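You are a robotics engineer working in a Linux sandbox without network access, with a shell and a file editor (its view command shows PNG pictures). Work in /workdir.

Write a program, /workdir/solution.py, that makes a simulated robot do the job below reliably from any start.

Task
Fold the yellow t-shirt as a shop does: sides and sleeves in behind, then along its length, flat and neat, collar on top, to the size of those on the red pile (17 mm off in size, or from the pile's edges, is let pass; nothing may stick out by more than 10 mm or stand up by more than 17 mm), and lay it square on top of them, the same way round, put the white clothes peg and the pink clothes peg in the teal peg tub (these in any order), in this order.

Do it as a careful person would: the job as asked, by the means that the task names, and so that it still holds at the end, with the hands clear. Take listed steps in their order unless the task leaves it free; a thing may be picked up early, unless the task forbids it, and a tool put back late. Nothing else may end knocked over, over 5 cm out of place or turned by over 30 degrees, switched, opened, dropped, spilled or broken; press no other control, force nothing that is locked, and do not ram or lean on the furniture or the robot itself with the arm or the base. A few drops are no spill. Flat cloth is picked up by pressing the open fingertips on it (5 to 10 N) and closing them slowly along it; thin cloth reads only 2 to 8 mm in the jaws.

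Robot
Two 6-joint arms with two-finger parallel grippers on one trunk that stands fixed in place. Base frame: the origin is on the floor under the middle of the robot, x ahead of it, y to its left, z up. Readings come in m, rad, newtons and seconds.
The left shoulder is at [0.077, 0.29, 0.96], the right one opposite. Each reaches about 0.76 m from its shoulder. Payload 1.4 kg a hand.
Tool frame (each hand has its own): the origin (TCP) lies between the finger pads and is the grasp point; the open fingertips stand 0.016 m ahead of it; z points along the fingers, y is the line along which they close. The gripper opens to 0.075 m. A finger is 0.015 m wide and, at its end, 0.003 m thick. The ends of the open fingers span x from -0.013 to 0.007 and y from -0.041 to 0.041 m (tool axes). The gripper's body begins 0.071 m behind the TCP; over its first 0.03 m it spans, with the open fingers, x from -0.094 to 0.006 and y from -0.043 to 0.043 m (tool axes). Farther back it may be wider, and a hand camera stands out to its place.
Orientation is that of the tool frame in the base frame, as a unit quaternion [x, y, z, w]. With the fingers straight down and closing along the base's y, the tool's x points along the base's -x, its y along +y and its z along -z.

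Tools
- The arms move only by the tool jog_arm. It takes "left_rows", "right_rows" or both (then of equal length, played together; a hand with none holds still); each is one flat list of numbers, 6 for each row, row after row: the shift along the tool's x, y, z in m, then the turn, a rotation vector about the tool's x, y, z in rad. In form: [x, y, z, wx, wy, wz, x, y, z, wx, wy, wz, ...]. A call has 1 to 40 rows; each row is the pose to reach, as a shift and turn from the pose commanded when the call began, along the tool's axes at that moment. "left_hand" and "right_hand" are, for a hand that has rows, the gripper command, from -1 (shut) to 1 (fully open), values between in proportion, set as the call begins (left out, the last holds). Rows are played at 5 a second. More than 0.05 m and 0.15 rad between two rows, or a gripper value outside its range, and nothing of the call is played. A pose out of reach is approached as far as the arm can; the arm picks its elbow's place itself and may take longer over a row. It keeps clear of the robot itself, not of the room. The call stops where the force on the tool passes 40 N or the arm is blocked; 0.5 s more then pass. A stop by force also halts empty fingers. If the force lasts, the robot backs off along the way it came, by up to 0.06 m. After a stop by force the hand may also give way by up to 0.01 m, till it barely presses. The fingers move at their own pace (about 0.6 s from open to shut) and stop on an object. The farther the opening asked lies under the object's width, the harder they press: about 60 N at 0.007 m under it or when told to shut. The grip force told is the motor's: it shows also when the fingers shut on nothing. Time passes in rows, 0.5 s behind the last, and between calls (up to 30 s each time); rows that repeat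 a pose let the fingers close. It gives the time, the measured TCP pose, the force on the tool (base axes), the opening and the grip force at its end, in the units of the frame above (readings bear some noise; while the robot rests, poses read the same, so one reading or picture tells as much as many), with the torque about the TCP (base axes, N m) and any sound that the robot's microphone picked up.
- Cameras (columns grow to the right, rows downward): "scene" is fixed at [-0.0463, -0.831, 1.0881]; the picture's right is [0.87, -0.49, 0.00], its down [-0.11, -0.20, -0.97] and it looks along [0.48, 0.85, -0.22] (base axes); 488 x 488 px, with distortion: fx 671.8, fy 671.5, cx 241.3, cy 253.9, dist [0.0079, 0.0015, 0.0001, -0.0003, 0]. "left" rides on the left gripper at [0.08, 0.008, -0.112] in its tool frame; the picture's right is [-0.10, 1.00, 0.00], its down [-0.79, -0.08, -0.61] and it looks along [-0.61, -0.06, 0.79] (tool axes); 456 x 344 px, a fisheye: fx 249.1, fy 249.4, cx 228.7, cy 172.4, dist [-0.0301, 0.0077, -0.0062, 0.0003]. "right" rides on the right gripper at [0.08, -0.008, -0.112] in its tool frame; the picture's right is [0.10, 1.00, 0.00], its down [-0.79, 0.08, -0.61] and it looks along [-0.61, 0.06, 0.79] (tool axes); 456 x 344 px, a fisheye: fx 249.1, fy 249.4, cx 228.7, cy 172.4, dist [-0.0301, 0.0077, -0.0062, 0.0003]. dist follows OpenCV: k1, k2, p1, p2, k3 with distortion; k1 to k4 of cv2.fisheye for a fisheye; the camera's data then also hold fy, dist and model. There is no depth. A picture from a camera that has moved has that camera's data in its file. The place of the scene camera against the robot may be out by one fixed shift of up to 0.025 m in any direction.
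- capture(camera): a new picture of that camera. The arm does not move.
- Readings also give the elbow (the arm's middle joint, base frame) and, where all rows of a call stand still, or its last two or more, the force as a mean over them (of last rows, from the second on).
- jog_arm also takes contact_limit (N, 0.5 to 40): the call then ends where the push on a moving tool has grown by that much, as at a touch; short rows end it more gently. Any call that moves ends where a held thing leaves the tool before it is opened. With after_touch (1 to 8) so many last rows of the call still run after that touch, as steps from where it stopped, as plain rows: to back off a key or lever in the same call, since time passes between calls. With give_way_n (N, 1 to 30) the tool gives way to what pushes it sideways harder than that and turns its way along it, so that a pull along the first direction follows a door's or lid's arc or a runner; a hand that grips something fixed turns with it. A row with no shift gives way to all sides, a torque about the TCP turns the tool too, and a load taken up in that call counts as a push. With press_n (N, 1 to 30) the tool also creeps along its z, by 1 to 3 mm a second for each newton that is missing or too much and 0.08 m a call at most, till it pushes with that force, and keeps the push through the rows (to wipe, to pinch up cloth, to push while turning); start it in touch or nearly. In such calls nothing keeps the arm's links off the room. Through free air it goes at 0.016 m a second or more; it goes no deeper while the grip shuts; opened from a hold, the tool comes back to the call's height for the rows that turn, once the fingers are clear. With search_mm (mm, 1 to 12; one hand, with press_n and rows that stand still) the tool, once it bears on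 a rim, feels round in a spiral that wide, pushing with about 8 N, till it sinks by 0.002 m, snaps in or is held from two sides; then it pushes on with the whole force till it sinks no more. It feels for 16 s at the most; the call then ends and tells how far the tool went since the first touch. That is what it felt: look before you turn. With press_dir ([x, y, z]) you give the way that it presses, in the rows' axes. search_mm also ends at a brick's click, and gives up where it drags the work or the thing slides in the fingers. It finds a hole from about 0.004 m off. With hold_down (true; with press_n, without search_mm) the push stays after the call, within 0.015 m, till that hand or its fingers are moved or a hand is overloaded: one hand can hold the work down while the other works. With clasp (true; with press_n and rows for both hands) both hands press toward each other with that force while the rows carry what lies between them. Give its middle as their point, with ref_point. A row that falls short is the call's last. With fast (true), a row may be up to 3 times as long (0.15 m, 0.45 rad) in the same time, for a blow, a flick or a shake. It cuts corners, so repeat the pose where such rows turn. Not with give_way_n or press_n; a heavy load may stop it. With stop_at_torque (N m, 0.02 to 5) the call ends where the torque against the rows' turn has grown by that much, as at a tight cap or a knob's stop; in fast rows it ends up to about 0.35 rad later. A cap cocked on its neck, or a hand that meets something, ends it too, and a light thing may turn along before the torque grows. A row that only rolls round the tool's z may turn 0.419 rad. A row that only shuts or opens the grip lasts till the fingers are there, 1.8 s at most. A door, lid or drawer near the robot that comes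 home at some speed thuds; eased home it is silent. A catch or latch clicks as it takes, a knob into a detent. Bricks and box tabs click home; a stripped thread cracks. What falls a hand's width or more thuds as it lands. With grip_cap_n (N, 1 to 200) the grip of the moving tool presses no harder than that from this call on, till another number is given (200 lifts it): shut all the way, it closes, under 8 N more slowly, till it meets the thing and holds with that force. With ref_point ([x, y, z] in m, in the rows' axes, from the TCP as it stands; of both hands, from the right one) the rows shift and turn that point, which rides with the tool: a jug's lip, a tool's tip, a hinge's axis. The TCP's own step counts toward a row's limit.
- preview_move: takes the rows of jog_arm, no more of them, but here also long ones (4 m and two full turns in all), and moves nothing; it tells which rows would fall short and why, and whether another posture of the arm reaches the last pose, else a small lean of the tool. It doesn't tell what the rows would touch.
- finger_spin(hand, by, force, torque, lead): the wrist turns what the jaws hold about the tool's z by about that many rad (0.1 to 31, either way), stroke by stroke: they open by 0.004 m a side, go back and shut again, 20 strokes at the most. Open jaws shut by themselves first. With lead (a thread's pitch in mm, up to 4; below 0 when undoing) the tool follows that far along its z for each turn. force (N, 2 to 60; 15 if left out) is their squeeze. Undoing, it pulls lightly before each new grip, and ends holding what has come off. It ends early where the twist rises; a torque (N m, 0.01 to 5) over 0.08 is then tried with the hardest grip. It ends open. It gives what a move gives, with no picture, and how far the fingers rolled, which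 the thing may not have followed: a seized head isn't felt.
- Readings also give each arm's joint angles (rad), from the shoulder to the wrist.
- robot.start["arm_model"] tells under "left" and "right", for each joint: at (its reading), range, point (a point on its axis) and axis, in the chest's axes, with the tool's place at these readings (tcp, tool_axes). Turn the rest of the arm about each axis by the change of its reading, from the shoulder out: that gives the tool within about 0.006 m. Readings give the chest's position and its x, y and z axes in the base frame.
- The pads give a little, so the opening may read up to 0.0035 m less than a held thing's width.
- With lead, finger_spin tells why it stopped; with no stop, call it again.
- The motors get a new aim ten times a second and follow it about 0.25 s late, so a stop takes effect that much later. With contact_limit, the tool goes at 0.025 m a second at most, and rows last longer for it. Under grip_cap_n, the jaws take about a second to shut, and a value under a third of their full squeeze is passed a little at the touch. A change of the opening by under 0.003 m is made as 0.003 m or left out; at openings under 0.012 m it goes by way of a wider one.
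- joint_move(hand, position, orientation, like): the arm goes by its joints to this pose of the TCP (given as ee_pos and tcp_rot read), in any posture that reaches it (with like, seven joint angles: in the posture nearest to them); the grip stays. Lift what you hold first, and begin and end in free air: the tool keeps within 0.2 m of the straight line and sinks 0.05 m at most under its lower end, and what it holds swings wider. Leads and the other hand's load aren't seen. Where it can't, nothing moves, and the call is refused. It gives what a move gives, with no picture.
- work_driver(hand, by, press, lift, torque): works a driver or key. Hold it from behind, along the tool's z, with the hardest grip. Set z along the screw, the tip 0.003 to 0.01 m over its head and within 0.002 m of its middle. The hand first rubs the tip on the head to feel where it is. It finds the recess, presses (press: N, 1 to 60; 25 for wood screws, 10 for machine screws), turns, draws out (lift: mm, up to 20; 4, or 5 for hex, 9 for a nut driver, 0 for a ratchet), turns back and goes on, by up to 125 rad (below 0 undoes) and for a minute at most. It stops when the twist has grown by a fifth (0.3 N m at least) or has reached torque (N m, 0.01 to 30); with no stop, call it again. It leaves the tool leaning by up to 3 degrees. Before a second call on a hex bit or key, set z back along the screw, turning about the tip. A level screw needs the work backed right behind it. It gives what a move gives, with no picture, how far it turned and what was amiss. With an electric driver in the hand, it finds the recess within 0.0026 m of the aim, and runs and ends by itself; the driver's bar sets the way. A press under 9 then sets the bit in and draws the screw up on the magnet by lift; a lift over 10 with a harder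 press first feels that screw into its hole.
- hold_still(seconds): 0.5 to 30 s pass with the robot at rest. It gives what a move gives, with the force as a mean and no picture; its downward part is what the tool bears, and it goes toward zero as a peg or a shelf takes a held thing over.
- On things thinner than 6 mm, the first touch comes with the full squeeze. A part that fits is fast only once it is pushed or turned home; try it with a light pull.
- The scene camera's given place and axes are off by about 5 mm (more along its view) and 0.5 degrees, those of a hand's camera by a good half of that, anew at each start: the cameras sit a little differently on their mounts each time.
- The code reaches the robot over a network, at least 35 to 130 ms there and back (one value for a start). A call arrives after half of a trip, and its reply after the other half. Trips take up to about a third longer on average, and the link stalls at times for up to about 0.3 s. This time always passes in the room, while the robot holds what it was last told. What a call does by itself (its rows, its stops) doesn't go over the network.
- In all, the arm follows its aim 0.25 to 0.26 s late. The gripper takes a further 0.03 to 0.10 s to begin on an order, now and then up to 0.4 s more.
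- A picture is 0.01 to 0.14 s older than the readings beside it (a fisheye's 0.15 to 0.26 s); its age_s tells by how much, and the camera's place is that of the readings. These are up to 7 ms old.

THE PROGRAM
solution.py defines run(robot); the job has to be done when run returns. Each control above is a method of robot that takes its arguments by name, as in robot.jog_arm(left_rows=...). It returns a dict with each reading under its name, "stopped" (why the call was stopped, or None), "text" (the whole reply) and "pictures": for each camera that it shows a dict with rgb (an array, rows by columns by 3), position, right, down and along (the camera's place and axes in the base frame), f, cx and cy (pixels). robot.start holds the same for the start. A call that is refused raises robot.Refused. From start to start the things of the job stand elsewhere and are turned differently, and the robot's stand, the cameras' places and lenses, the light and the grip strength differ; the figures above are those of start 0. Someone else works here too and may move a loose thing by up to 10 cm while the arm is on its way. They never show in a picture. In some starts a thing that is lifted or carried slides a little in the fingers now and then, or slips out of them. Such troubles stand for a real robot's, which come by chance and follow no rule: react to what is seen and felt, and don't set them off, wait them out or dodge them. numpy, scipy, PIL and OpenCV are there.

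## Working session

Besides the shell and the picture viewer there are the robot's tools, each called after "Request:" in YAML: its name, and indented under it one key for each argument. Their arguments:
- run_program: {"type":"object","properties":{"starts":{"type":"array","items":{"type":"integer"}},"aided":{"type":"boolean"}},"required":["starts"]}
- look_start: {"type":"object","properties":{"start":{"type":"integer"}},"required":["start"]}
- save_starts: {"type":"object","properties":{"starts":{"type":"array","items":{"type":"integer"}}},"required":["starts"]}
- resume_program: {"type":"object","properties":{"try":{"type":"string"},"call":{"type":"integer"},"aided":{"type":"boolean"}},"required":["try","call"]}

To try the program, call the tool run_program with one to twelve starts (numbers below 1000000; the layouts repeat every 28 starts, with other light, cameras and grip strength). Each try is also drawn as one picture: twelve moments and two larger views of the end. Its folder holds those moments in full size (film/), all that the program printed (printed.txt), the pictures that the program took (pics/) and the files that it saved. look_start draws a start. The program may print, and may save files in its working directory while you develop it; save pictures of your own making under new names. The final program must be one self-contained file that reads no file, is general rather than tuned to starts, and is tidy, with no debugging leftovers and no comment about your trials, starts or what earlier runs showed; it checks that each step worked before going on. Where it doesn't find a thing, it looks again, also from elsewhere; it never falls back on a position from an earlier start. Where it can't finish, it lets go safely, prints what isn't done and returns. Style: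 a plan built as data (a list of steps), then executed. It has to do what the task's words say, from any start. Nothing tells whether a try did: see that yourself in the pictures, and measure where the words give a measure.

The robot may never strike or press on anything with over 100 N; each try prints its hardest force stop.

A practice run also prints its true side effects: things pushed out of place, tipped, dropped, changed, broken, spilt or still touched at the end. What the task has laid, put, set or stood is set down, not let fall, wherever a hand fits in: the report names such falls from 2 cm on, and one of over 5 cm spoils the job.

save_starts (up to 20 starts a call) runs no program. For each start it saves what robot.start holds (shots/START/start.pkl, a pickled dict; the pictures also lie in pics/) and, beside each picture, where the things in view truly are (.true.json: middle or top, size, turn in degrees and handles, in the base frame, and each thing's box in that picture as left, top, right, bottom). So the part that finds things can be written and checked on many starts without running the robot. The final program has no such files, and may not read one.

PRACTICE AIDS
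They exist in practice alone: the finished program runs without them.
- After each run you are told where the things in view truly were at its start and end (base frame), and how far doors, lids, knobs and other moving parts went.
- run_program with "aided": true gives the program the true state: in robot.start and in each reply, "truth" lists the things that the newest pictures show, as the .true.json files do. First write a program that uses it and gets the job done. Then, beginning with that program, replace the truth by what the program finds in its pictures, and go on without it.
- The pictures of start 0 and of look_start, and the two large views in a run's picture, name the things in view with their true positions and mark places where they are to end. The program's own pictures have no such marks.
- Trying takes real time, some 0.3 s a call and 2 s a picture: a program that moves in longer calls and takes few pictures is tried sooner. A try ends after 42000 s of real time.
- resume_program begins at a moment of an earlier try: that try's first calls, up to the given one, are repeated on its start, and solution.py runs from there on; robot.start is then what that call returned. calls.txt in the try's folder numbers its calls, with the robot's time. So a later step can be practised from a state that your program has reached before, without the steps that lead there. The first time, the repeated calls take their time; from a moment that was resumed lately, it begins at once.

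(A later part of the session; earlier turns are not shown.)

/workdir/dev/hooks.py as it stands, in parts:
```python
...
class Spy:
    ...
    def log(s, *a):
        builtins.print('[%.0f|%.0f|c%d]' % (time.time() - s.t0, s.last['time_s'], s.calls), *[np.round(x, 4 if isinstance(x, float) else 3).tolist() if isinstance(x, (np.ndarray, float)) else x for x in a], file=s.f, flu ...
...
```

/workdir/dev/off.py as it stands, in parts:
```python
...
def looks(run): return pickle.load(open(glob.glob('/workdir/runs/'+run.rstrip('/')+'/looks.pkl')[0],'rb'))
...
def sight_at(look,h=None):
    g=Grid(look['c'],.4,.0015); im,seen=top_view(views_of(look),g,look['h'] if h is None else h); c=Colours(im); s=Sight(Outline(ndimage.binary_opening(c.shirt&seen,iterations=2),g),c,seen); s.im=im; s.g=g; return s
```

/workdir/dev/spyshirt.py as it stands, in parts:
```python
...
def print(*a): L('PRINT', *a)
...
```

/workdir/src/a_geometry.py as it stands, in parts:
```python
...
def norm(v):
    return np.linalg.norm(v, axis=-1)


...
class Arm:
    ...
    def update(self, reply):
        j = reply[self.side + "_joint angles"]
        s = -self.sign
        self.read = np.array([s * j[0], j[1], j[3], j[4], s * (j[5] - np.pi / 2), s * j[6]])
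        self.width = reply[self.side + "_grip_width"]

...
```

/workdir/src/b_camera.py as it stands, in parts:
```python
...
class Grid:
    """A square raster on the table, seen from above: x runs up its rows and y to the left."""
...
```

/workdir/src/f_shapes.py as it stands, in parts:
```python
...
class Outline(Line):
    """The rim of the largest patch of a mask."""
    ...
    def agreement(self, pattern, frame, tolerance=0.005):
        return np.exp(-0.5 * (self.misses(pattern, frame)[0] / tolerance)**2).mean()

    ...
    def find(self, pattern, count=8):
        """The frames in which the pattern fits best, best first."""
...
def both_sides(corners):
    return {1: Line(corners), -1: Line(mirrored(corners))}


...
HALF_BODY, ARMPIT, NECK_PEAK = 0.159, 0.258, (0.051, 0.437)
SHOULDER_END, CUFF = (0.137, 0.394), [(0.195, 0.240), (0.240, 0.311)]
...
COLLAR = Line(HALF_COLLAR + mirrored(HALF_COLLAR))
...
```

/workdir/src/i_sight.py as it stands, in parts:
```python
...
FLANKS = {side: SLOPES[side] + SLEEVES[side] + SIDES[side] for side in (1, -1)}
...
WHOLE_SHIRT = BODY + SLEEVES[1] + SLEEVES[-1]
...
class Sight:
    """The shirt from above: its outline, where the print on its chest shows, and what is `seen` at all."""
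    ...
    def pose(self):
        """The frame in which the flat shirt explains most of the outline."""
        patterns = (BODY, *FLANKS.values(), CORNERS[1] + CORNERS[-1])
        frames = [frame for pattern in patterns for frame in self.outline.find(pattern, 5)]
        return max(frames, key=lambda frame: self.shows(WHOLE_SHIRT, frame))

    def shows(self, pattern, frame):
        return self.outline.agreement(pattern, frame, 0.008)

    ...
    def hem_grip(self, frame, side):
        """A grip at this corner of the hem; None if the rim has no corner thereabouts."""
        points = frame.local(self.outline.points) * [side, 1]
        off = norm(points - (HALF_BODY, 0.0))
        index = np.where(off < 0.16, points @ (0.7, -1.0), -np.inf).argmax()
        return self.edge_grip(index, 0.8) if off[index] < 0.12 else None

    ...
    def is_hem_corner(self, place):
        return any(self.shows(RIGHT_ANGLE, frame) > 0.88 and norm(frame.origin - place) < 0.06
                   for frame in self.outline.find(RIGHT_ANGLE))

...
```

View /workdir/pics/tmp.png

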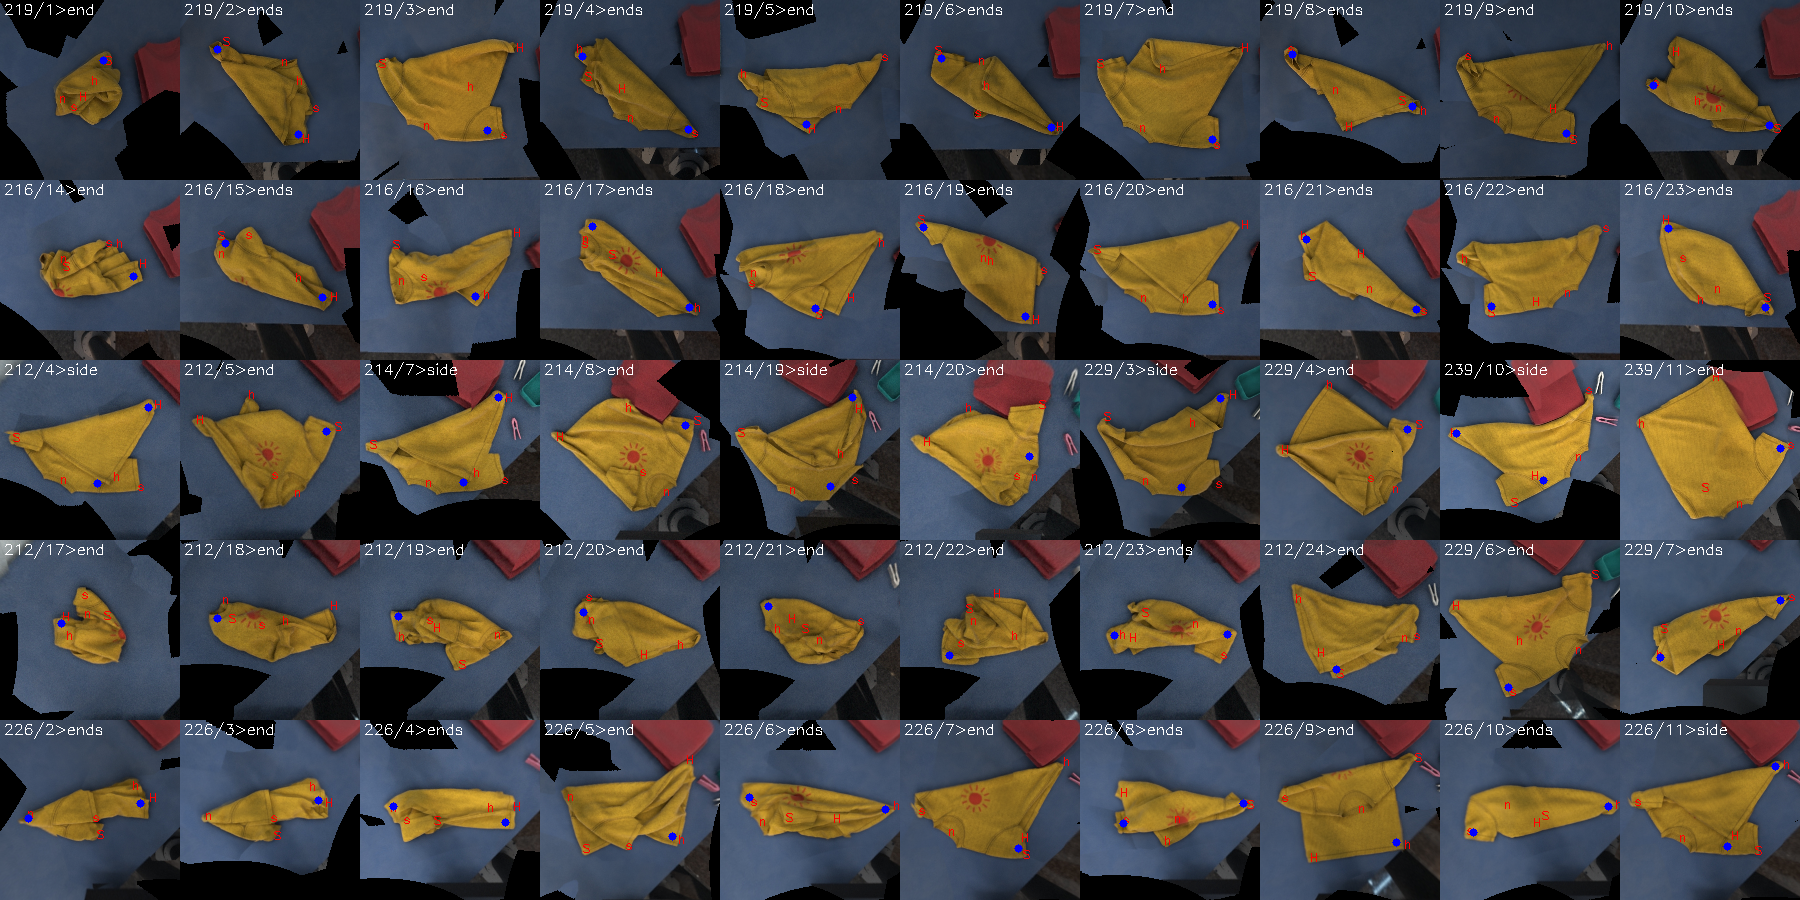

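```bash
cd /workdir && cat > dev/endset.py <<'E'
exec(open('/workdir/dev/off.py').read())
import re
R=[]
for r in sorted(sum((glob.glob('/workdir/runs/%s_*'%x) for x in sys.argv[2:]),[])):
    parts=re.split(r'\] look (?=\d+ )',open(r+'/log.txt').read())[1:]; N=[p.split()[1] for p in parts]+['']*9; Ls=pickle.load(open(r+'/looks.pkl','rb'))
    for i,p in enumerate(parts[:-1]):
        m=re.findall(r' try (\w+) (.*)',p); lay=re.findall(r' lay \[.*\] (\S+)',p)
        if not m or not lay or Ls[i]['K'] is None or not (m[-1][0] in ('end','ends') or N[i]=='ends'): continue
        try: s=sight_at(Ls[i])
        except Exception: continue
        R.append(dict(id=r[-12:-9]+'_'+r[-3:]+'/%d'%(i+1),note=N[i],move=m[-1][0],grips=[eval(x) for x in re.findall(r'\[.*?\]',m[-1][1])],left=np.sin(float(lay[-1]))>0,K=Ls[i]['K'],next=N[i+1:i+8],ok='pinch True' in p,mask=np.packbits(s.outline.mask),c=Ls[i]['c']))
pickle.dump(R,open('/tmp/endset_%s.pkl'%sys.argv[1],'wb')); print(len(R))
E
timeout 570 python3 dev/endset.py a 054 050 048 & timeout 570 python3 dev/endset.py b 052 049 047 046; wait
cat > /tmp/es.py <<'E'
import pickle,numpy as np,collections
R=sum((pickle.load(open('/tmp/endset_%s.pkl'%x,'rb')) for x in 'ab'),[])
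def label(r,g):
    d=np.linalg.norm(r['K'][:5,:2]-g,axis=1); h,s=d[:2].min()<.05,d[2:4].min()<.085
    return 'both' if h and s else 'hem' if h else 'sleeve' if s else 'neck' if d[4]<.08 else 'other'
if __name__=='__main__':
  T=collections.defaultdict(list)
  for r in R:
    if r['move']=='end' and r['ok'] and r['note']!='the_shirt' and r['next'][4]:
        n=r['next']; k=n.index('first_side') if 'first_side' in n else 9
        T[label(r,r['grips'][0]),'L' if r['left'] else 'R',r['note'] in('end','middle')].append('F%d'%k if k<9 and 'end' not in n[1:k] else 'ee' if n[1]=='end' else 'eEe' if n[2]=='end' else 'late')
  for k in sorted(T): print(k,len(T[k]),dict(sorted(collections.Counter(T[k]).items())))
E
python3 /tmp/es.py
```

```text
300
479
('both', 'L', False) 1 {'late': 1}
('both', 'L', True) 1 {'F3': 1}
('both', 'R', False) 4 {'F4': 1, 'eEe': 2, 'late': 1}
('both', 'R', True) 11 {'F4': 1, 'F5': 1, 'eEe': 5, 'ee': 2, 'late': 2}
('hem', 'L', False) 12 {'F3': 1, 'F4': 3, 'F5': 1, 'eEe': 1, 'ee': 1, 'late': 5}
('hem', 'L', True) 3 {'F4': 1, 'F5': 1, 'ee': 1}
('hem', 'R', False) 31 {'F4': 2, 'eEe': 21, 'ee': 2, 'late': 6}
('hem', 'R', True) 22 {'F3': 1, 'F5': 1, 'eEe': 14, 'ee': 5, 'late': 1}
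('neck', 'R', False) 8 {'eEe': 6, 'late': 2}
('neck', 'R', True) 1 {'eEe': 1}
('other', 'L', False) 3 {'eEe': 1, 'ee': 2}
('other', 'R', False) 13 {'eEe': 5, 'ee': 8}
('other', 'R', True) 5 {'eEe': 1, 'ee': 3, 'late': 1}
('sleeve', 'L', False) 20 {'F3': 1, 'F4': 5, 'F5': 1, 'eEe': 8, 'ee': 2, 'late': 3}
('sleeve', 'L', True) 1 {'ee': 1}
('sleeve', 'R', False) 42 {'F3': 7, 'F4': 6, 'F5': 4, 'F6': 1, 'eEe': 12, 'ee': 4, 'late': 8}
('sleeve', 'R', True) 35 {'F3': 2, 'F4': 5, 'F5': 2, 'F6': 1, 'eEe': 4, 'ee': 16, 'late': 5}
```

```bash
cd /workdir && cat > /tmp/es2.py <<'E'
exec(open('/workdir/dev/off.py').read())
exec(open('/tmp/es.py').read().split("if __name__")[0])
CUFFS=both_sides([(HALF_BODY+.005,ARMPIT-.003),*CUFF,(.21,.343),(.173,.373)])
def sight_r(r):
    g=Grid(r['c'],.4,.0015); s=Sight.__new__(Sight); s.outline=Outline(np.unpackbits(r['mask'])[:g.size**2].reshape(g.size,-1),g); return s
out=[]
for r in R[int(sys.argv[1])::2]:
    if r['move']=='end' and r['note']!='the_shirt' or r['note']=='ends':
        s=sight_r(r); d=dict(id=r['id'],note=r['note'],move=r['move'])
        if r['move']=='end':
            g=np.array(r['grips'][0]); d['label']=label(r,g)
            d['cuff']=max([s.outline.agreement(p,f,.006) for k,p in CUFFS.items() for f in s.outline.find(p,10) if norm(f(k*.21,.28)-g)<.06]+[0])
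            d['hem']=s.is_hem_corner(g)
        if r['note']=='ends':
            f=s.pose(); k=max((1,-1),key=lambda k:s.shows(FLANKS[k],f)); h=s.hem_grip(f,k); d.update(area=s.outline.area,whole=s.shows(WHOLE_SHIRT,f),flank=s.shows(FLANKS[k],f),collar=s.shows(COLLAR,f),hl=h and label(r,h.place),k=k)
        out.append(d)
pickle.dump(out,open('/tmp/es2_%s.pkl'%sys.argv[1],'wb'))
E
timeout 570 python3 /tmp/es2.py 0 & timeout 570 python3 /tmp/es2.py 1; wait; python3 - <<'E'
import pickle,numpy as np,collections
D=sum((pickle.load(open('/tmp/es2_%d.pkl'%i,'rb')) for i in (0,1)),[])
for l in ('hem','sleeve','both','neck','other'):
    for b in (0,1): print(l,b,np.histogram([d['cuff'] for d in D if d.get('label')==l and (d['note'] in('end','middle'))==b],[0,.5,.6,.7,.75,.8,.85,.9,1])[0])
for mv in ('end','side','hem'):
  for c in (0,1): print(mv,c,collections.Counter((d['hl'],d['k']) for d in D if d['note']=='ends' and d['move']==mv and d['area']>.078 and d['whole']>.3 and (d['collar']>.6)==c))
print(collections.Counter((d['hl'],d['k']) for d in D if d['note']=='ends' and not(d['area']>.078 and d['whole']>.3) and d['collar']>.6))
E
```

```text
hem 0 [ 5  4  9  9 13 11  1  0]
hem 1 [ 0  3 11  9  3  5  0  0]
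sleeve 0 [ 9  3 10 11 18 23  8  0]
sleeve 1 [ 5  3 15  9  7  3  1  1]
both 0 [0 0 3 1 2 1 0 0]
both 1 [0 2 6 1 3 1 1 0]
neck 0 [7 0 1 1 0 1 0 0]
neck 1 [1 0 0 0 0 1 0 0]
other 0 [15  3  1  2  4  4  0  0]
other 1 [2 1 2 3 3 0 0 0]
end 0 Counter({('hem', -1): 9, ('hem', 1): 5, ('other', 1): 1, ('other', -1): 1, ('sleeve', -1): 1, ('sleeve', 1): 1})
end 1 Counter({('hem', -1): 25, ('hem', 1): 5, ('other', -1): 1})
side 0 Counter({('hem', 1): 18, ('hem', -1): 2})
side 1 Counter({('hem', 1): 36, ('hem', -1): 17, ('other', -1): 3, (None, -1): 1})
hem 0 Counter({('hem', -1): 33, ('hem', 1): 32, ('other', 1): 1})
hem 1 Counter()
Counter({('hem', -1): 4, (None, 1): 3, ('hem', 1): 2, (None, -1): 1})
```

```bash
cd /workdir && awk '/STEP lay it/{f=1} /STEP spread/{f=0} f' runs/054_start226/log.txt | grep -v "look\|bulge" | cut -c1-200; grep -B12 "STEP fold in the second side" runs/054_start229/log.txt | grep " lay \|strip" | cut -c1-220; grep " at .* peg" runs/054_start239/log.txt | cut -c1-80; python3 dev/packs.py 240 8 054
```

```text
[2836|659|c411] STEP lay it on the pile
[2841|667|c417]   packet [0.19, 0.222] [0.696, 0.225] 5.4566
[2841|667|c417]   packet [0.205, 0.24] [0.322, 0.334] 6.2661
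[2843|670|c418]   haul l -0.1 cost 11.5 from [-243, -199] 0.8 tw [-0.0, -0.6] expect [-4, 0] 0.002 end [60, -68] 0.002
[2844|670|c418]   course l 67 225 1.2 
[2878|679|c423]   pinch True [7.8] [[0.0, -0.0, 2.0]]
[2878|679|c423]   haul l -0.14 cost 11.3 from [-243, -199] 0.8 tw [0.0, -0.6] expect [-79, 44] -0.093 end [60, -68] 0.002
[3019|690|c425]   follow True [7.6] [[-1.0, 5.0, -4.0]]
[3054|693|c427]   truth [[11, 129], [-167, 124], [-136, -84], [-9, -58], [-50, 134], [-82, 25]]
[3054|693|c427] True   seen [-73, 68] -0.303 hold [78, -77] hand [-22, -29] -0.457
[3054|693|c427]   haul l 0.06 cost 3.3 from [-22, -29] -0.3 tw [-0.23, 0.25] expect [-37, 15] -0.119 end [72, -79] -0.019
[3087|695|c428]   follow True [7.6] [[0.0, 5.0, 1.0]]
[3132|698|c430]   truth [[53, -89], [1, 122], [-150, 70], [-114, -133], [-41, 105], [-54, -18]]
[3132|698|c430] True   seen [-54, -2] 0.091 hold [78, -77] hand [31, -72] -0.095
[3132|698|c430]   haul l -0.14 cost 7.2 from [31, -72] 0.09 tw [-0.06, -0.45] expect [-3, 6] 0.095 end [75, -79] 0.004
[3165|701|c431]   follow True [7.6] [[-0.0, 4.0, 3.0]]
[3209|704|c433]   truth [[100, -88], [35, 120], [-123, 34], [-42, -148], [-3, 98], [-3, -26]]
[3209|704|c433] True   seen [-6, -1] 0.027 hold [86, -65] hand [82, -64] -0.345
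[3209|704|c433]   haul l -0.14 cost 1.0 from [82, -64] 0.03 tw [-0.25, -0.22] expect [-5, -2] 0.024 end [83, -66] 0.024
[3223|705|c434]   follow True [7.6] [[-2.0, 5.0, -9.0]]
[3223|705|c434]   open from [7.6]
[3242|709|c436] STEP see that it lies neat on the pile
[3253|723|c446]   truth [[109, -88], [36, 119], [-123, 34], [-49, -150], [-3, 97], [-3, -28]]
[3253|723|c446]   packet [0.21, 0.224] [0.683, 0.221] 5.7588
[3257|731|c451]   RESULT [210, 224] [216, 232] [-7, -13] 0.289 rclf [20, -3, 21, 30] b 5 h 42 43 share 2.53
[3257|731|c451] PRINT see that it lies neat on the pile: the folded shirt is not of the pile's size
[3071|695|c411]   lay [0.362, 0.688] 3.04
[3171|724|c427]   strip [[-172, -169, -169, -211, -221, -211], [98, 86, 79, 80, 88, 101]] 0.4285 collar [-0.0, 0.407] hem [-0.167, -0.003] tip [-0.219, 0.34] [0.364, 0.682] 3.1206
[109|100|c94]   at white peg [0.424, 0.178] 1.2
[111|103|c96]   at pink peg [0.514, 0.093] 0.58
[116|108|c100]   at white peg [0.424, 0.179] 1.19
[132|125|c113]   at white peg [0.617, 0.117] -0.14
[135|129|c115]   at pink peg [0.515, 0.093] 0.57
[1903|412|c275]   at pink peg [0.494, 0.097] 1.37
```

View /workdir/pics/tmp.png

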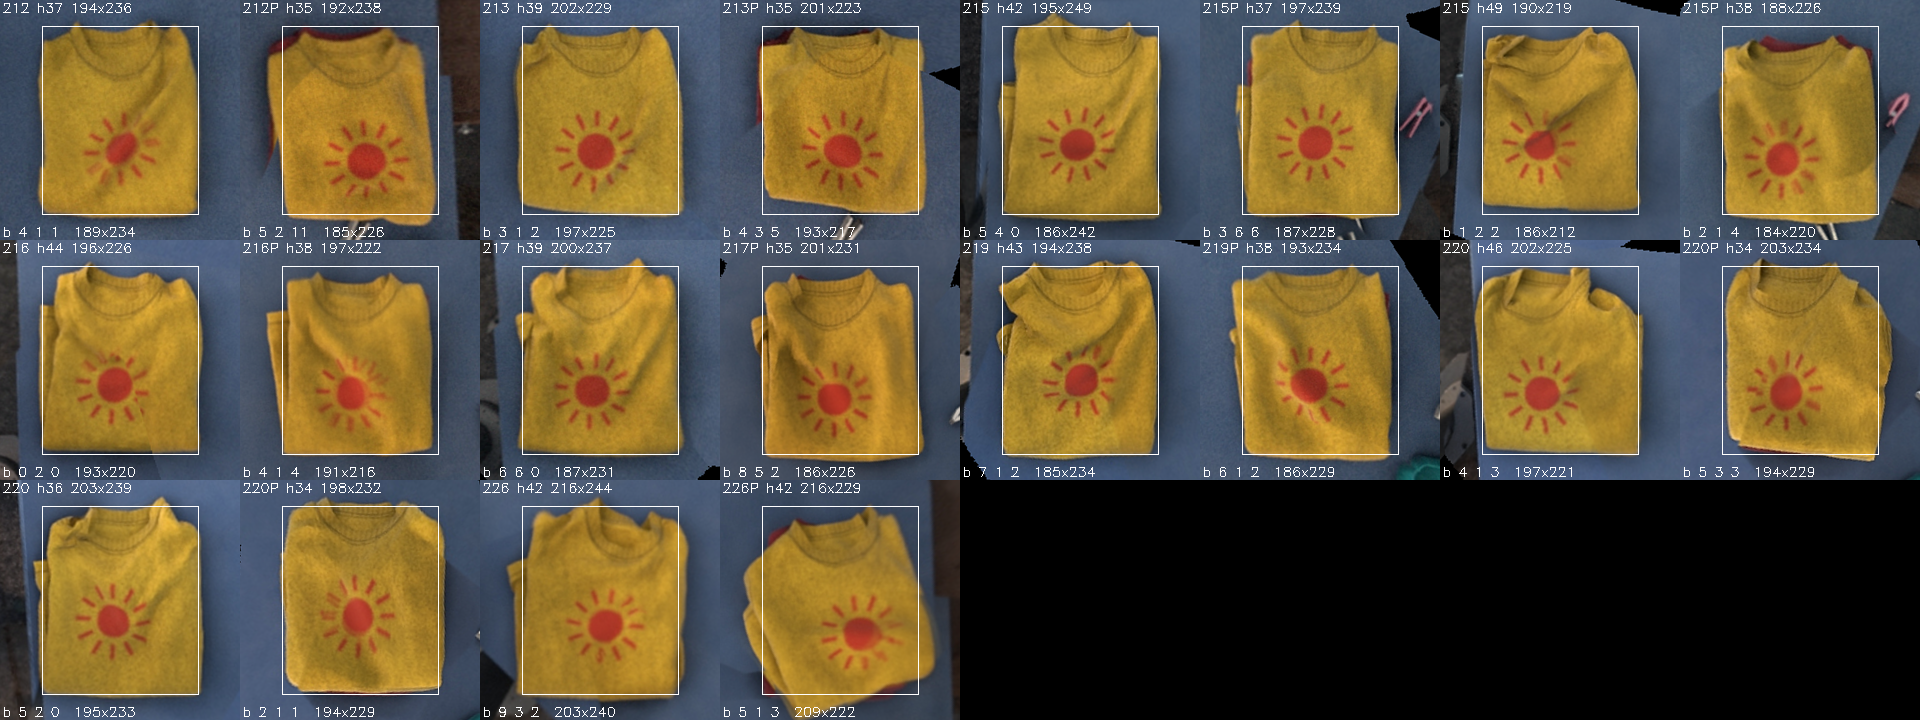

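```bash
cd /workdir && wc -l src/*.py && cat src/j_*.py
```

```text
   228 src/a_geometry.py
   141 src/b_camera.py
   195 src/c_motion.py
   186 src/d_survey.py
   204 src/e_planner.py
   133 src/f_shapes.py
   123 src/g_scene.py
   128 src/h_hands.py
   129 src/i_sight.py
   216 src/j_spread.py
   142 src/k_fold.py
   193 src/l_stack.py
   117 src/m_pegs.py
    57 src/y_plan.py
  2192 total
# ---------------------------------------------------------------- spreading the shirt

ALONG, OVERRUN, MOST_LAYS = np.pi / 2, 0.035, 24


class Lay:
    """A way to hang the shirt up and draw it out over the table, along the x of a frame.

    In that frame, `held` tells what each hand holds and `cloth` what the shirt covers in the end. The steps that follow
    need `pinches` (hand, place, closing, twist), `reaches` (hand, place) and `room` (places). The hands end at `height`.
    """

    def __init__(self, held, cloth, height, pinches, reaches=(), room=()):
        self.hands = {side: np.subtract(place, (OVERRUN, 0.0)) for side, place in held.items()}
        self.pinches, self.reaches, self.room, self.touchdown = pinches, reaches, room, np.subtract(min(cloth), (0.08, 0.0))
        self.height, self.rim = height, Line(cloth + cloth[:1], 0.045)
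        self.cloth = np.r_[cloth, self.rim.points, [np.mean(cloth, 0)]]
        self.depth = np.mean([place[0] for place in held.values()]) - min(cloth)[0]
        self.travel = np.array([self.depth + 0.05, 0.0])

    def frames(self, scene, arms):
        """The best places on the table for it, best first. Where room is short, the cloth may touch the pile."""
        spots, pile = scene.spots(0.0125, np.arange(0, 2 * np.pi, 0.08)), scene.things["pile"]
        cost = np.zeros(len(spots.turn))
        for place in self.cloth:
            cost = np.maximum(cost, worry(scene.room(spots(place), "pile") - 0.025, 0.008))
            spots, cost = spots[cost < 12], cost[cost < 12]
        cost += 5 * np.sqrt(worry(np.min([pile.gap(spots(place)) for place in self.cloth], 0) - 0.02, 0.008))
        cost += np.minimum(worry(scene.room(spots(self.touchdown))), 10)
        cost += worry(np.min([scene.things["tub"].gap(spots(place)) for place in (*self.cloth, self.touchdown)], 0) - 0.06)
        cost += sum(worry(scene.room(spots(place)), 0.01) for place in self.room)
        for side, place in self.reaches:
            cost += worry(arms[side].spare_reach(spots(place), 0.03) - 0.03, 0.04) + worry(TRUNK[0].gap(spots(place)) - 0.08)
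        for side, end in self.hands.items():
            cost += worry(arms[side].spare_reach(spots(end), 0.0) - 0.03, 0.01) + worry(scene.gap(spots(end)) - 0.05, 0.012)
            cost += worry(arms[side].spare_reach(spots(end - self.travel), self.depth) - 0.02)
            wrist = spots(end) + 0.12 * unit(arms[side].base[:2] - spots(end))
            cost += worry(scene.gap(wrist)) * np.clip((arms[side].distance(spots(end)) - 0.55) / 0.2, 0, 1)
            for place in (spots(end), spots(end - self.travel)):
                cost += worry(TRUNK[0].gap(place) - 0.07) + worry(scene.things["others"].gap(place) - 0.06)
        for side, place, closing, twist in self.pinches:
            cost += worry(arms[side].spare_pinch(spots(place), spots.turn + closing, twist) - 0.01, 0.012)
            cost += worry(scene.gap(spots(place)) - 0.045, 0.012)
        if len(self.hands) == 2:
            gap = spots(self.hands["left"]) - spots(self.hands["right"])
            cost += worry(gap[:, 1] - 0.1)
        for _ in range(5 if len(cost) else 0):
            frame = spots[cost.argmin()]
            cost[(norm(spots.origin - frame.origin) < 0.03) & (abs(wrap(spots.turn - frame.turn)) < 0.13)] = np.inf
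            yield frame

    def ways(self, grips, frame, level):
        taken = np.array([grip.place for grip in grips.values()])
        ends = np.array([frame(self.hands[arm.side]) for arm in grips])
        starts = ends - self.travel @ frame.axes
        for i, arm in enumerate(grips):
            starts += arm.within_reach(starts[i], self.depth + 0.03) - starts[i]
        turn = wrap(angle_of(ends[0] - ends[-1]) - angle_of(taken[0] - taken[-1]))
        twist, stations = 0.4 if len(grips) == 2 else 9.0, {}
        for (arm, grip), start, end in zip(grips.items(), starts, ends):
            offsets = grip.place - taken.mean(0), rot_z(-turn)[:2, :2] @ (start - starts.mean(0))
            rows = [station(grip.place, level + height, grip.closing, grip.twist) for height in (-0.003, 0.05)]
            for share, height in ((0.25, 0.65 * self.depth), (0.6, self.depth + 0.03), (1.0, self.depth + 0.03)):
                place = (1 - share) * taken.mean(0) + share * starts.mean(0)
                place += rot_z(share * turn)[:2, :2] @ ((1 - share) * offsets[0] + share * offsets[1])
                rows.append(station(place, height, grip.closing + share * turn, twist))
            stations[arm] = rows + [station(place, height, grip.closing + turn, twist) for place, height in
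                                    ((start + 0.04 * frame.across, self.depth - 0.025), (end - 0.11 * frame.across, 0.065),
                                     (end - 0.04 * frame.across, 0.016 + self.height), (end, self.height))]
        return ways_through(stations, np.array([25, 48, 48, 48, 35, 40, 22, 11]) / 1000)


def one_hand_lay(side, toward="right"):
    cloth = [(0.0, 0.0), (-0.15, 0.04), (-0.3, 0.08), (-0.45, 0.08), (-0.51, 0.0), (-0.45, -0.08), (-0.3, -0.08),
             (-0.15, -0.04)]
    other = "left" if toward == "right" else "right"
    return Lay({side: (0.02, 0.0)}, cloth, 0.015,
               [(toward, (-0.02, 0.0), 0.0, 1.0)] + [(other, (-0.47, y), 0.0, 0.7) for y in (-0.06, 0.06)])


def heap_lay(side):
    cloth = [(0.05, -0.1), (0.05, 0.1), (-0.3, 0.13), (-0.3, -0.13)]
    return Lay({side: (0.02, 0.0)}, cloth, 0.015, [("left", (-0.3, 0.0), 0.0, 1.0)])


def diagonal_lay(span):
    cloth = [(0.0, 0.0), (-0.13, 0.02), (-0.22, 0.07), (-0.28, 0.15), (-0.3, 0.25), (-0.295, 0.38), (0.0, span)]
    return Lay({"right": (0.02, 0.0), "left": (0.02, span)}, cloth, 0.035,
               [("right", (-0.28, 0.23), 0.0, 0.7), ("right", (-0.14, 0.03), 1.0, 0.7), ("left", (0.0, span), 0.0, 2.0),
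                ("left", (-0.29, 0.37), 0.0, 2.0)])


def hem_lay(span):
    cloth = [(0.0, HALF_BODY), (-0.31, 0.2), (-0.43, 0.07), (-0.43, -0.07), (-0.31, -0.2), (0.0, -HALF_BODY)]
    return Lay({"right": (0.02, span / 2), "left": (0.02, -span / 2)}, cloth, 0.012,
               [("right", (-0.37, 0.13), 0.0, 0.4), ("left", (-0.02, 0.14), 0.8, 0.8)])


def side_lay(shoulder, hem, edge, *needs):
    cloth = [(edge, 0.4), (0.05, 0.437), (-0.125, 0.437), (-0.24, 0.311), (-0.159, 0.0), (edge, 0.0)]
    return Lay({"right": shoulder, "left": hem}, cloth, 0.012, *needs)


FOLD_LINE, HEM_FLAP = 0.112, 0.037
BEFORE_FOLDING = [("right", (-FOLD_LINE, 0.39), ALONG, 0.4), ("left", (HEM_FLAP - HALF_BODY, 0.02), ALONG, 0.4)]


def folding_lay(span):
    return side_lay((0.112, span + 0.016), (0.102, 0.016), 0.095,
                    [("left", (-0.226, 0.313), 0.6, 0.5), ("left", (-0.147, 0.014), 0.0, 0.9),
                     ("right", (0.08, 0.4), 0.9, 0.4)], [("right", (0.08, y)) for y in (0.14, 0.62)],
                    [(0.11, 0.42), *((-0.11, y) for y in (0.1, 0.2, 0.3, 0.4)), (-0.16, 0.48)])


def taut(hem, shoulder):
    """How far apart the hands keep these grips so that the cloth between them hangs smooth."""
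    return max(norm(shoulder.place - hem.place), 0.35) + 0.02


class Spreader:
    """Hangs the shirt up and lays it out, again and again, till it lies flat and face up."""

    def __init__(self, rig, scene, hands, eyes, pegs):
        self.rig, self.scene, self.hands, self.eyes, self.pegs = rig, scene, hands, eyes, pegs
        self.done, self.missed, self.laid, self.strip = [None], [], None, None

    def hang(self, grips, lay, grasp=PINCH):
        """Does one lay; False if the arms cannot reach, or have missed the cloth there twice."""
        spot = np.mean([grip.place for grip in grips.values()], 0)
        if sum(norm(spot - missed) < 0.025 for missed in self.missed) > 1:
            return False
        grips = {arm: grip.suited_to(arm) for arm, grip in grips.items()}
        level = self.scene.level([grip.place - out * heading(grip.closing) for grip in grips.values()
                                  for out in (0.0, grasp.opening)])
        if level is None or min(arm.spare_pinch(grip.place, 0.0, 2.0) for arm, grip in grips.items()) < -0.05:
            return False
        for frame in lay.frames(self.scene, {arm.side: arm for arm in self.rig.arms}):
            course = self.hands.plan([lay.ways(grips, frame, level)], grasp)
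            if course:
                if not self.hands.take(course):
                    self.missed.append(spot)
                    raise Miss("the fingers did not get hold of the shirt")
                self.laid, self.missed = frame if self.hands.follow(course) else None, []
                self.hands.set_down(course)
                self.scene.shirt = frame(lay.rim.widened(0.04))
                return True
        return False

    def side_move(self, hem, shoulder):
        lay = side_lay((0.125, taut(hem, shoulder) + 0.016), (0.13, 0.016), 0.145, BEFORE_FOLDING)
        return "side", {self.rig.right: shoulder, self.rig.left: hem}, lay

    def side_moves(self, sight, frame, hems):
        """Ways to take a side by its hem and its shoulder. Taking the side x < 0 turns the shirt over."""
        last, open_side = self.done[-1], sight.open_side()
        sides = (-1,) if last == "side" else (1, -1) if sight.face_up(frame) else (-1, 1)
        if last == "ends":
            sides = [max(sides, key=lambda side: sight.shows(FLANKS[side], frame))]
        if open_side and sides[0] == -1:
            hem, shoulder = sight.line_grips(open_side, (0.122, 0.122))
            yield from (self.side_move(grip, shoulder) for grip in (sight.hem_grip(open_side[0], -1), hem) if grip)
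        for (x, y), side in itertools.product(((0.13, 0.398), (0.165, 0.378), (0.105, 0.41)), sides):
            if hems[side] and (sight.shows_shoulder(frame, side) or last == "hem"):
                yield self.side_move(hems[side], sight.grip_near(frame(side * x, y), 0.4))
        if self.strip:
            yield self.side_move(sight.grip_near(self.strip(-0.13, -0.04), 0.8), sight.grip_near(self.strip(-0.085, 0.42), 0.4))

    def middle_moves(self, sight):
        for arm, share in itertools.product(self.rig.by_distance(sight.outline.centre), (0.0, 0.4, 0.65, 0.8, 0.95)):
            place = (1 - share) * sight.outline.centre + share * sight.grip_near(arm.base[:2], 0.0).place
            closing = arm.bearing(place) + ALONG
            yield "middle", {arm: Grip(place + PINCH.scoop * heading(closing), closing, 0.6)}, heap_lay(arm.side)

    def moves(self, sight):
        """What could be done after the last lays, the most promising first: its name, the grips and the lay."""
        if self.scene.things["pile"].gap(sight.outline.centre) < 0:
            yield from self.middle_moves(sight)
        (left, right), last, frame = self.rig.arms, self.done[-1], sight.pose()
        known = sight.outline.area > 0.078 and sight.shows(WHOLE_SHIRT, frame) > 0.3
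        hems = {side: sight.hem_grip(frame, side) if known else None for side in (1, -1)}
        if last != "twist" and not set(self.done[-6:]) <= {"side", "fold"}:
            yield from self.side_moves(sight, frame, hems)
        if all(hems.values()) and last != "hem" and sight.shows(CORNERS[1] + CORNERS[-1], frame) > 0.55:
            corners = sorted(hems.values(), key=lambda grip: grip.place @ (0.5, 1.0))
            yield "hem", dict(zip((right, left), corners)), hem_lay(norm(corners[0].place - corners[1].place) + 0.01)
        lowest = sight.grip_far_from(sight.outline.centre if self.laid is None else
                                     self.laid.origin if last in ("end", "middle") else self.laid(2.0, 0.2))
        ends = sorted([lowest, sight.grip_far_from(lowest.place)], key=lambda grip: grip.place[1])
        span = norm(ends[0].place - ends[1].place)
        if last == "end" and span > 0.37:
            yield "ends", {right: ends[0], left: ends[1]}, diagonal_lay(span + 0.02)
        leftward = last is None or sight.is_hem_corner(lowest.place) != (self.done.count("ends") % 4 == 3)
        for arm in self.rig.arms:
            yield "end", {arm: lowest}, one_hand_lay(arm.side, "left" if leftward else "right")
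        for arm in self.rig.arms:
            yield "end", {arm: sight.grip_near(arm.base[:2] + (0.35, 0.0), 1.0)}, one_hand_lay(arm.side)
        yield from self.middle_moves(sight)

    def spread(self):
        for _ in range(MOST_LAYS):
            sight = self.eyes.look()
            self.pegs.clear_away(*self.pegs.strays(sight))
            open_side = self.done[-1] == "side" and sight.open_side()
            if open_side and sight.face_up(open_side[1]):
                self.done.append("fold")
                return
            try:
                self.done.append(next(name for name, grips, lay in self.moves(sight) if self.hang(grips, lay)))
            except StopIteration:
                raise Trouble("the shirt is out of reach") from None
            except Miss:
                continue
            self.strip = None
        raise Trouble("the shirt could not be spread out")
```

```bash
cd /workdir && cat src/k_*.py
```

```text
# ---------------------------------------------------------------- folding

STRIP_WIDTH, HEM_WIDTH = 0.17, 0.154
LANDING, DRIFT = {1: 0.31, -1: 0.297}, 0.007
SLEEVE_ROOT, SLEEVE_SLANT = np.array([-0.085, 0.413]), -0.7
OFF_SIZE, STICKING_OUT, STANDING_UP, FLAT_PACKET = 0.017, 0.01, 0.017, 0.025
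PATIENCE = 6000.0
STRIP_AREA = list(itertools.product(np.linspace(-0.14, 0.13, 6), np.linspace(-0.03, 0.47, 10)))


class Strip:
    """The shirt with its sides `folded` in: its frame, at the middle of the hem, and its width along its length."""

    def __init__(self, outline, frame, folded):
        for _ in range(2):
            x, y = frame.local(outline.points).T
            facing = (outline.normals @ frame.axes.T)[:, 0] * (abs(y - 0.2) < 0.18)
            slant, middle = np.mean([np.polyfit(y[side * facing > 0.7], x[side * facing > 0.7] - side * STRIP_WIDTH / 2, 1)
                                     for side in folded], 0)
            frame = Frame(frame(middle, np.median(y[(abs(x - middle) < 0.07) & (y < 0.2)])), frame.turn - slant)
        self.frame, self.points = frame, frame.local(outline.points)
        x, y = self.points.T
        self.length = y.max()
        self.sides = np.array([[pick(x[abs(y - share * self.length) < 0.015]) for pick in (min, max)]
                               for share in np.linspace(0.08, 0.85, 6)])
        self.widths = np.diff(self.sides)[:, 0]
        self.collar = frame.local(outline.find(COLLAR)[0](HALF_COLLAR[-1]))

    def farthest(self, *outward):
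        return self.points[(self.points @ outward).argmax()]


class Folder:
    """Folds the spread shirt."""

    def __init__(self, rig, scene, hands, eyes, spreader):
        self.rig, self.scene, self.hands, self.eyes, self.spreader = rig, scene, hands, eyes, spreader
        self.frame = self.packet = None

    def take(self, options, grasp):
        """Takes hold of the cloth for the first of the ways that can be followed."""
        course = self.hands.plan(options, grasp)
        if course is None:
            raise Trouble("the shirt is out of reach")
        if not self.hands.take(course):
            raise Miss("the fingers did not get hold of the shirt")
        return course

    def move(self, options, grasp=PINCH):
        course = self.take(options, grasp)
        held = self.hands.follow(course)
        self.hands.set_down(course)
        if not held:
            raise Trouble("the shirt slipped out of the fingers")
        return course

    def strip(self, *folded):
        strip = Strip(self.eyes.look(0.008).outline, self.frame, folded)
        self.frame = self.spreader.strip = strip.frame
        return strip

    def give_up_twisted(self):
        self.spreader.done.append("twist")
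        raise Trouble("the shirt lies twisted")

    def fold_first_side(self):
        """Hangs the shirt by the line of the fold and lays it face down, the side on top."""
        sight = self.eyes.look()
        open_side = sight.open_side()
        grips = open_side and dict(zip(self.rig.arms, sight.line_grips(open_side, (HALF_BODY - HEM_FLAP, FOLD_LINE))))
        if grips and norm(grips[self.rig.left].place - grips[self.rig.right].place) < 0.33:
            self.give_up_twisted()
        if not grips or not self.spreader.hang(grips, folding_lay(taut(*grips.values())), WIDE_PINCH):
            raise Trouble("the line of the first fold is out of reach")
        sight = self.eyes.look()
        self.frame = sight.outline.find(OPEN_HALF)[0]
        if sight.shows(OPEN_HALF, self.frame) < 0.65 or sight.face_up(self.frame):
            self.give_up_twisted()
        strip = self.strip(1)
        askew = max(abs(strip.collar[0]), abs(strip.sides[:3] - (-HALF_BODY, STRIP_WIDTH / 2)).max())
        if askew > 0.02 or strip.farthest(-1.0, 0.1)[0] > -0.213:
            raise Trouble("the first side is not folded neatly")

    def turn_in(self, held, goal, closing, rise):
        """Turns the held point over the second fold, on a low arc."""
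        frame = self.frame
        arc = ((0, -0.003, 0.8), (0.03, 0.015, 0.8), (0.3, rise, 0.6), (0.7, rise, 0.3), (1, 0.005 + 0.3 * rise, 0.15))
        stations = [station(frame(held + (goal - held) * share), height, frame.turn + closing * (1 - 2 * share), 0.3,
                            -share, tilt) for share, height, tilt in arc]
        self.move(ways_through({arm: stations}, 0.02) for arm in self.rig.arms)

    def fold_second_side(self):
        held = self.strip(1).farthest(-1.0, -1.0) + (0.024, 0.012)
        self.turn_in(held, (STRIP_WIDTH - 2 * HEM_WIDTH - held[0], held[1] + 0.006), 0.0, 0.035)

    def fold_second_sleeve(self):
        """The hem has drawn the sleeve inward; laid at its own slant, it draws that pleat out again."""
        tip = self.strip(1).farthest(-1.0, 0.1)
        goal = SLEEVE_ROOT + norm(tip - SLEEVE_ROOT) * heading(SLEEVE_SLANT)
        self.turn_in(tip + (PINCH_DEPTH, 0.0), goal - (PINCH_DEPTH, 0.0), 0.6, 0.07)
        self.scene.shirt = self.frame(STRIP_AREA)
        if abs(self.strip(-1, 1).widths - STRIP_WIDTH).max() > 0.028:
            raise Trouble("the second side is not folded neatly")

    @staticmethod
    def collar_ways(strip, near, far, tow):
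        frame, stations = strip.frame, {}
        for arm, side in zip((far, near), (-1, 1)):
            x, top = strip.farthest(0.85 * side, 0.5) + 0.03 * heading(-ALONG - 0.7 * side)
            end = tow + LANDING[side] - top
            arc = ((top, -0.003, 1, 0, 0.8), (top + 0.015, 0.02, 1, 0, 0.8), (top + tow - 0.01, 0.07, 1, 0, 0.8),
                   (top + tow - 0.04, 0.09, 0.6, 0, 0.8), (tow + 0.235, 0.09, -0.4, -0.3, 0.8),
                   (end + 0.07, 0.07, -1, -0.7, 0.5), (end, 0.024, -1, -1.0, 0.25))
            stations[arm] = [station(frame(x + DRIFT * max(-askew, 0), y), height, frame.turn - ALONG - 0.7 * side * askew,
                                     0.25, lean, tilt) for y, height, askew, lean, tilt in arc]
        return ways_through(stations, np.array([20, 22, 20, 25, 25, 18]) / 1000)

    def fold_length(self):
        """Draws the strip straight by its shoulders and turns them over onto the hem."""
        strip, frame = self.strip(-1, 1), self.frame
        options = (self.collar_ways(strip, near, near.partner, tow) for near in self.rig.arms[::-1]
                   for tow in np.arange(0.11, 0.38, 0.02) if near.spare_reach(frame(0.08, tow - 0.04), 0.03) > 0.03)
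        course = self.move(options, WIDE_PINCH)
        self.spreader.strip = None
        shoulders = np.mean([way.places[-1, :2] for way in course.ways], 0)
        self.measure(Frame(shoulders + 0.06 * frame.up, frame.turn + np.pi), 0.0)

    def leeway(self):
        """The share of the tolerances that may be used: a margin is kept while there is time to fold the shirt anew."""
        return np.interp(self.rig.time / PATIENCE, (0.3, 0.7, 1.0), (0.88, 1.0, 1.25))

    def measure(self, expected, height):
        self.scene.shirt = disc(expected.origin, 0.19)
        sight = self.eyes.look(height + 0.015)
        packet = self.packet = Packet(sight.outline, expected.turn)
        if abs(packet.size - FOLDED).max() > 0.025 or packet.bulge > (self.leeway() + 0.5) * STICKING_OUT:
            raise Trouble("the folded shirt is not of the pile's size")
        if (norm(sight.print - packet.frame(0.0, -0.035)) < 0.045).sum() * sight.outline.grid.cell**2 < 6e-4:
            raise Trouble("the front of the folded shirt does not lie on top")
        return packet
```

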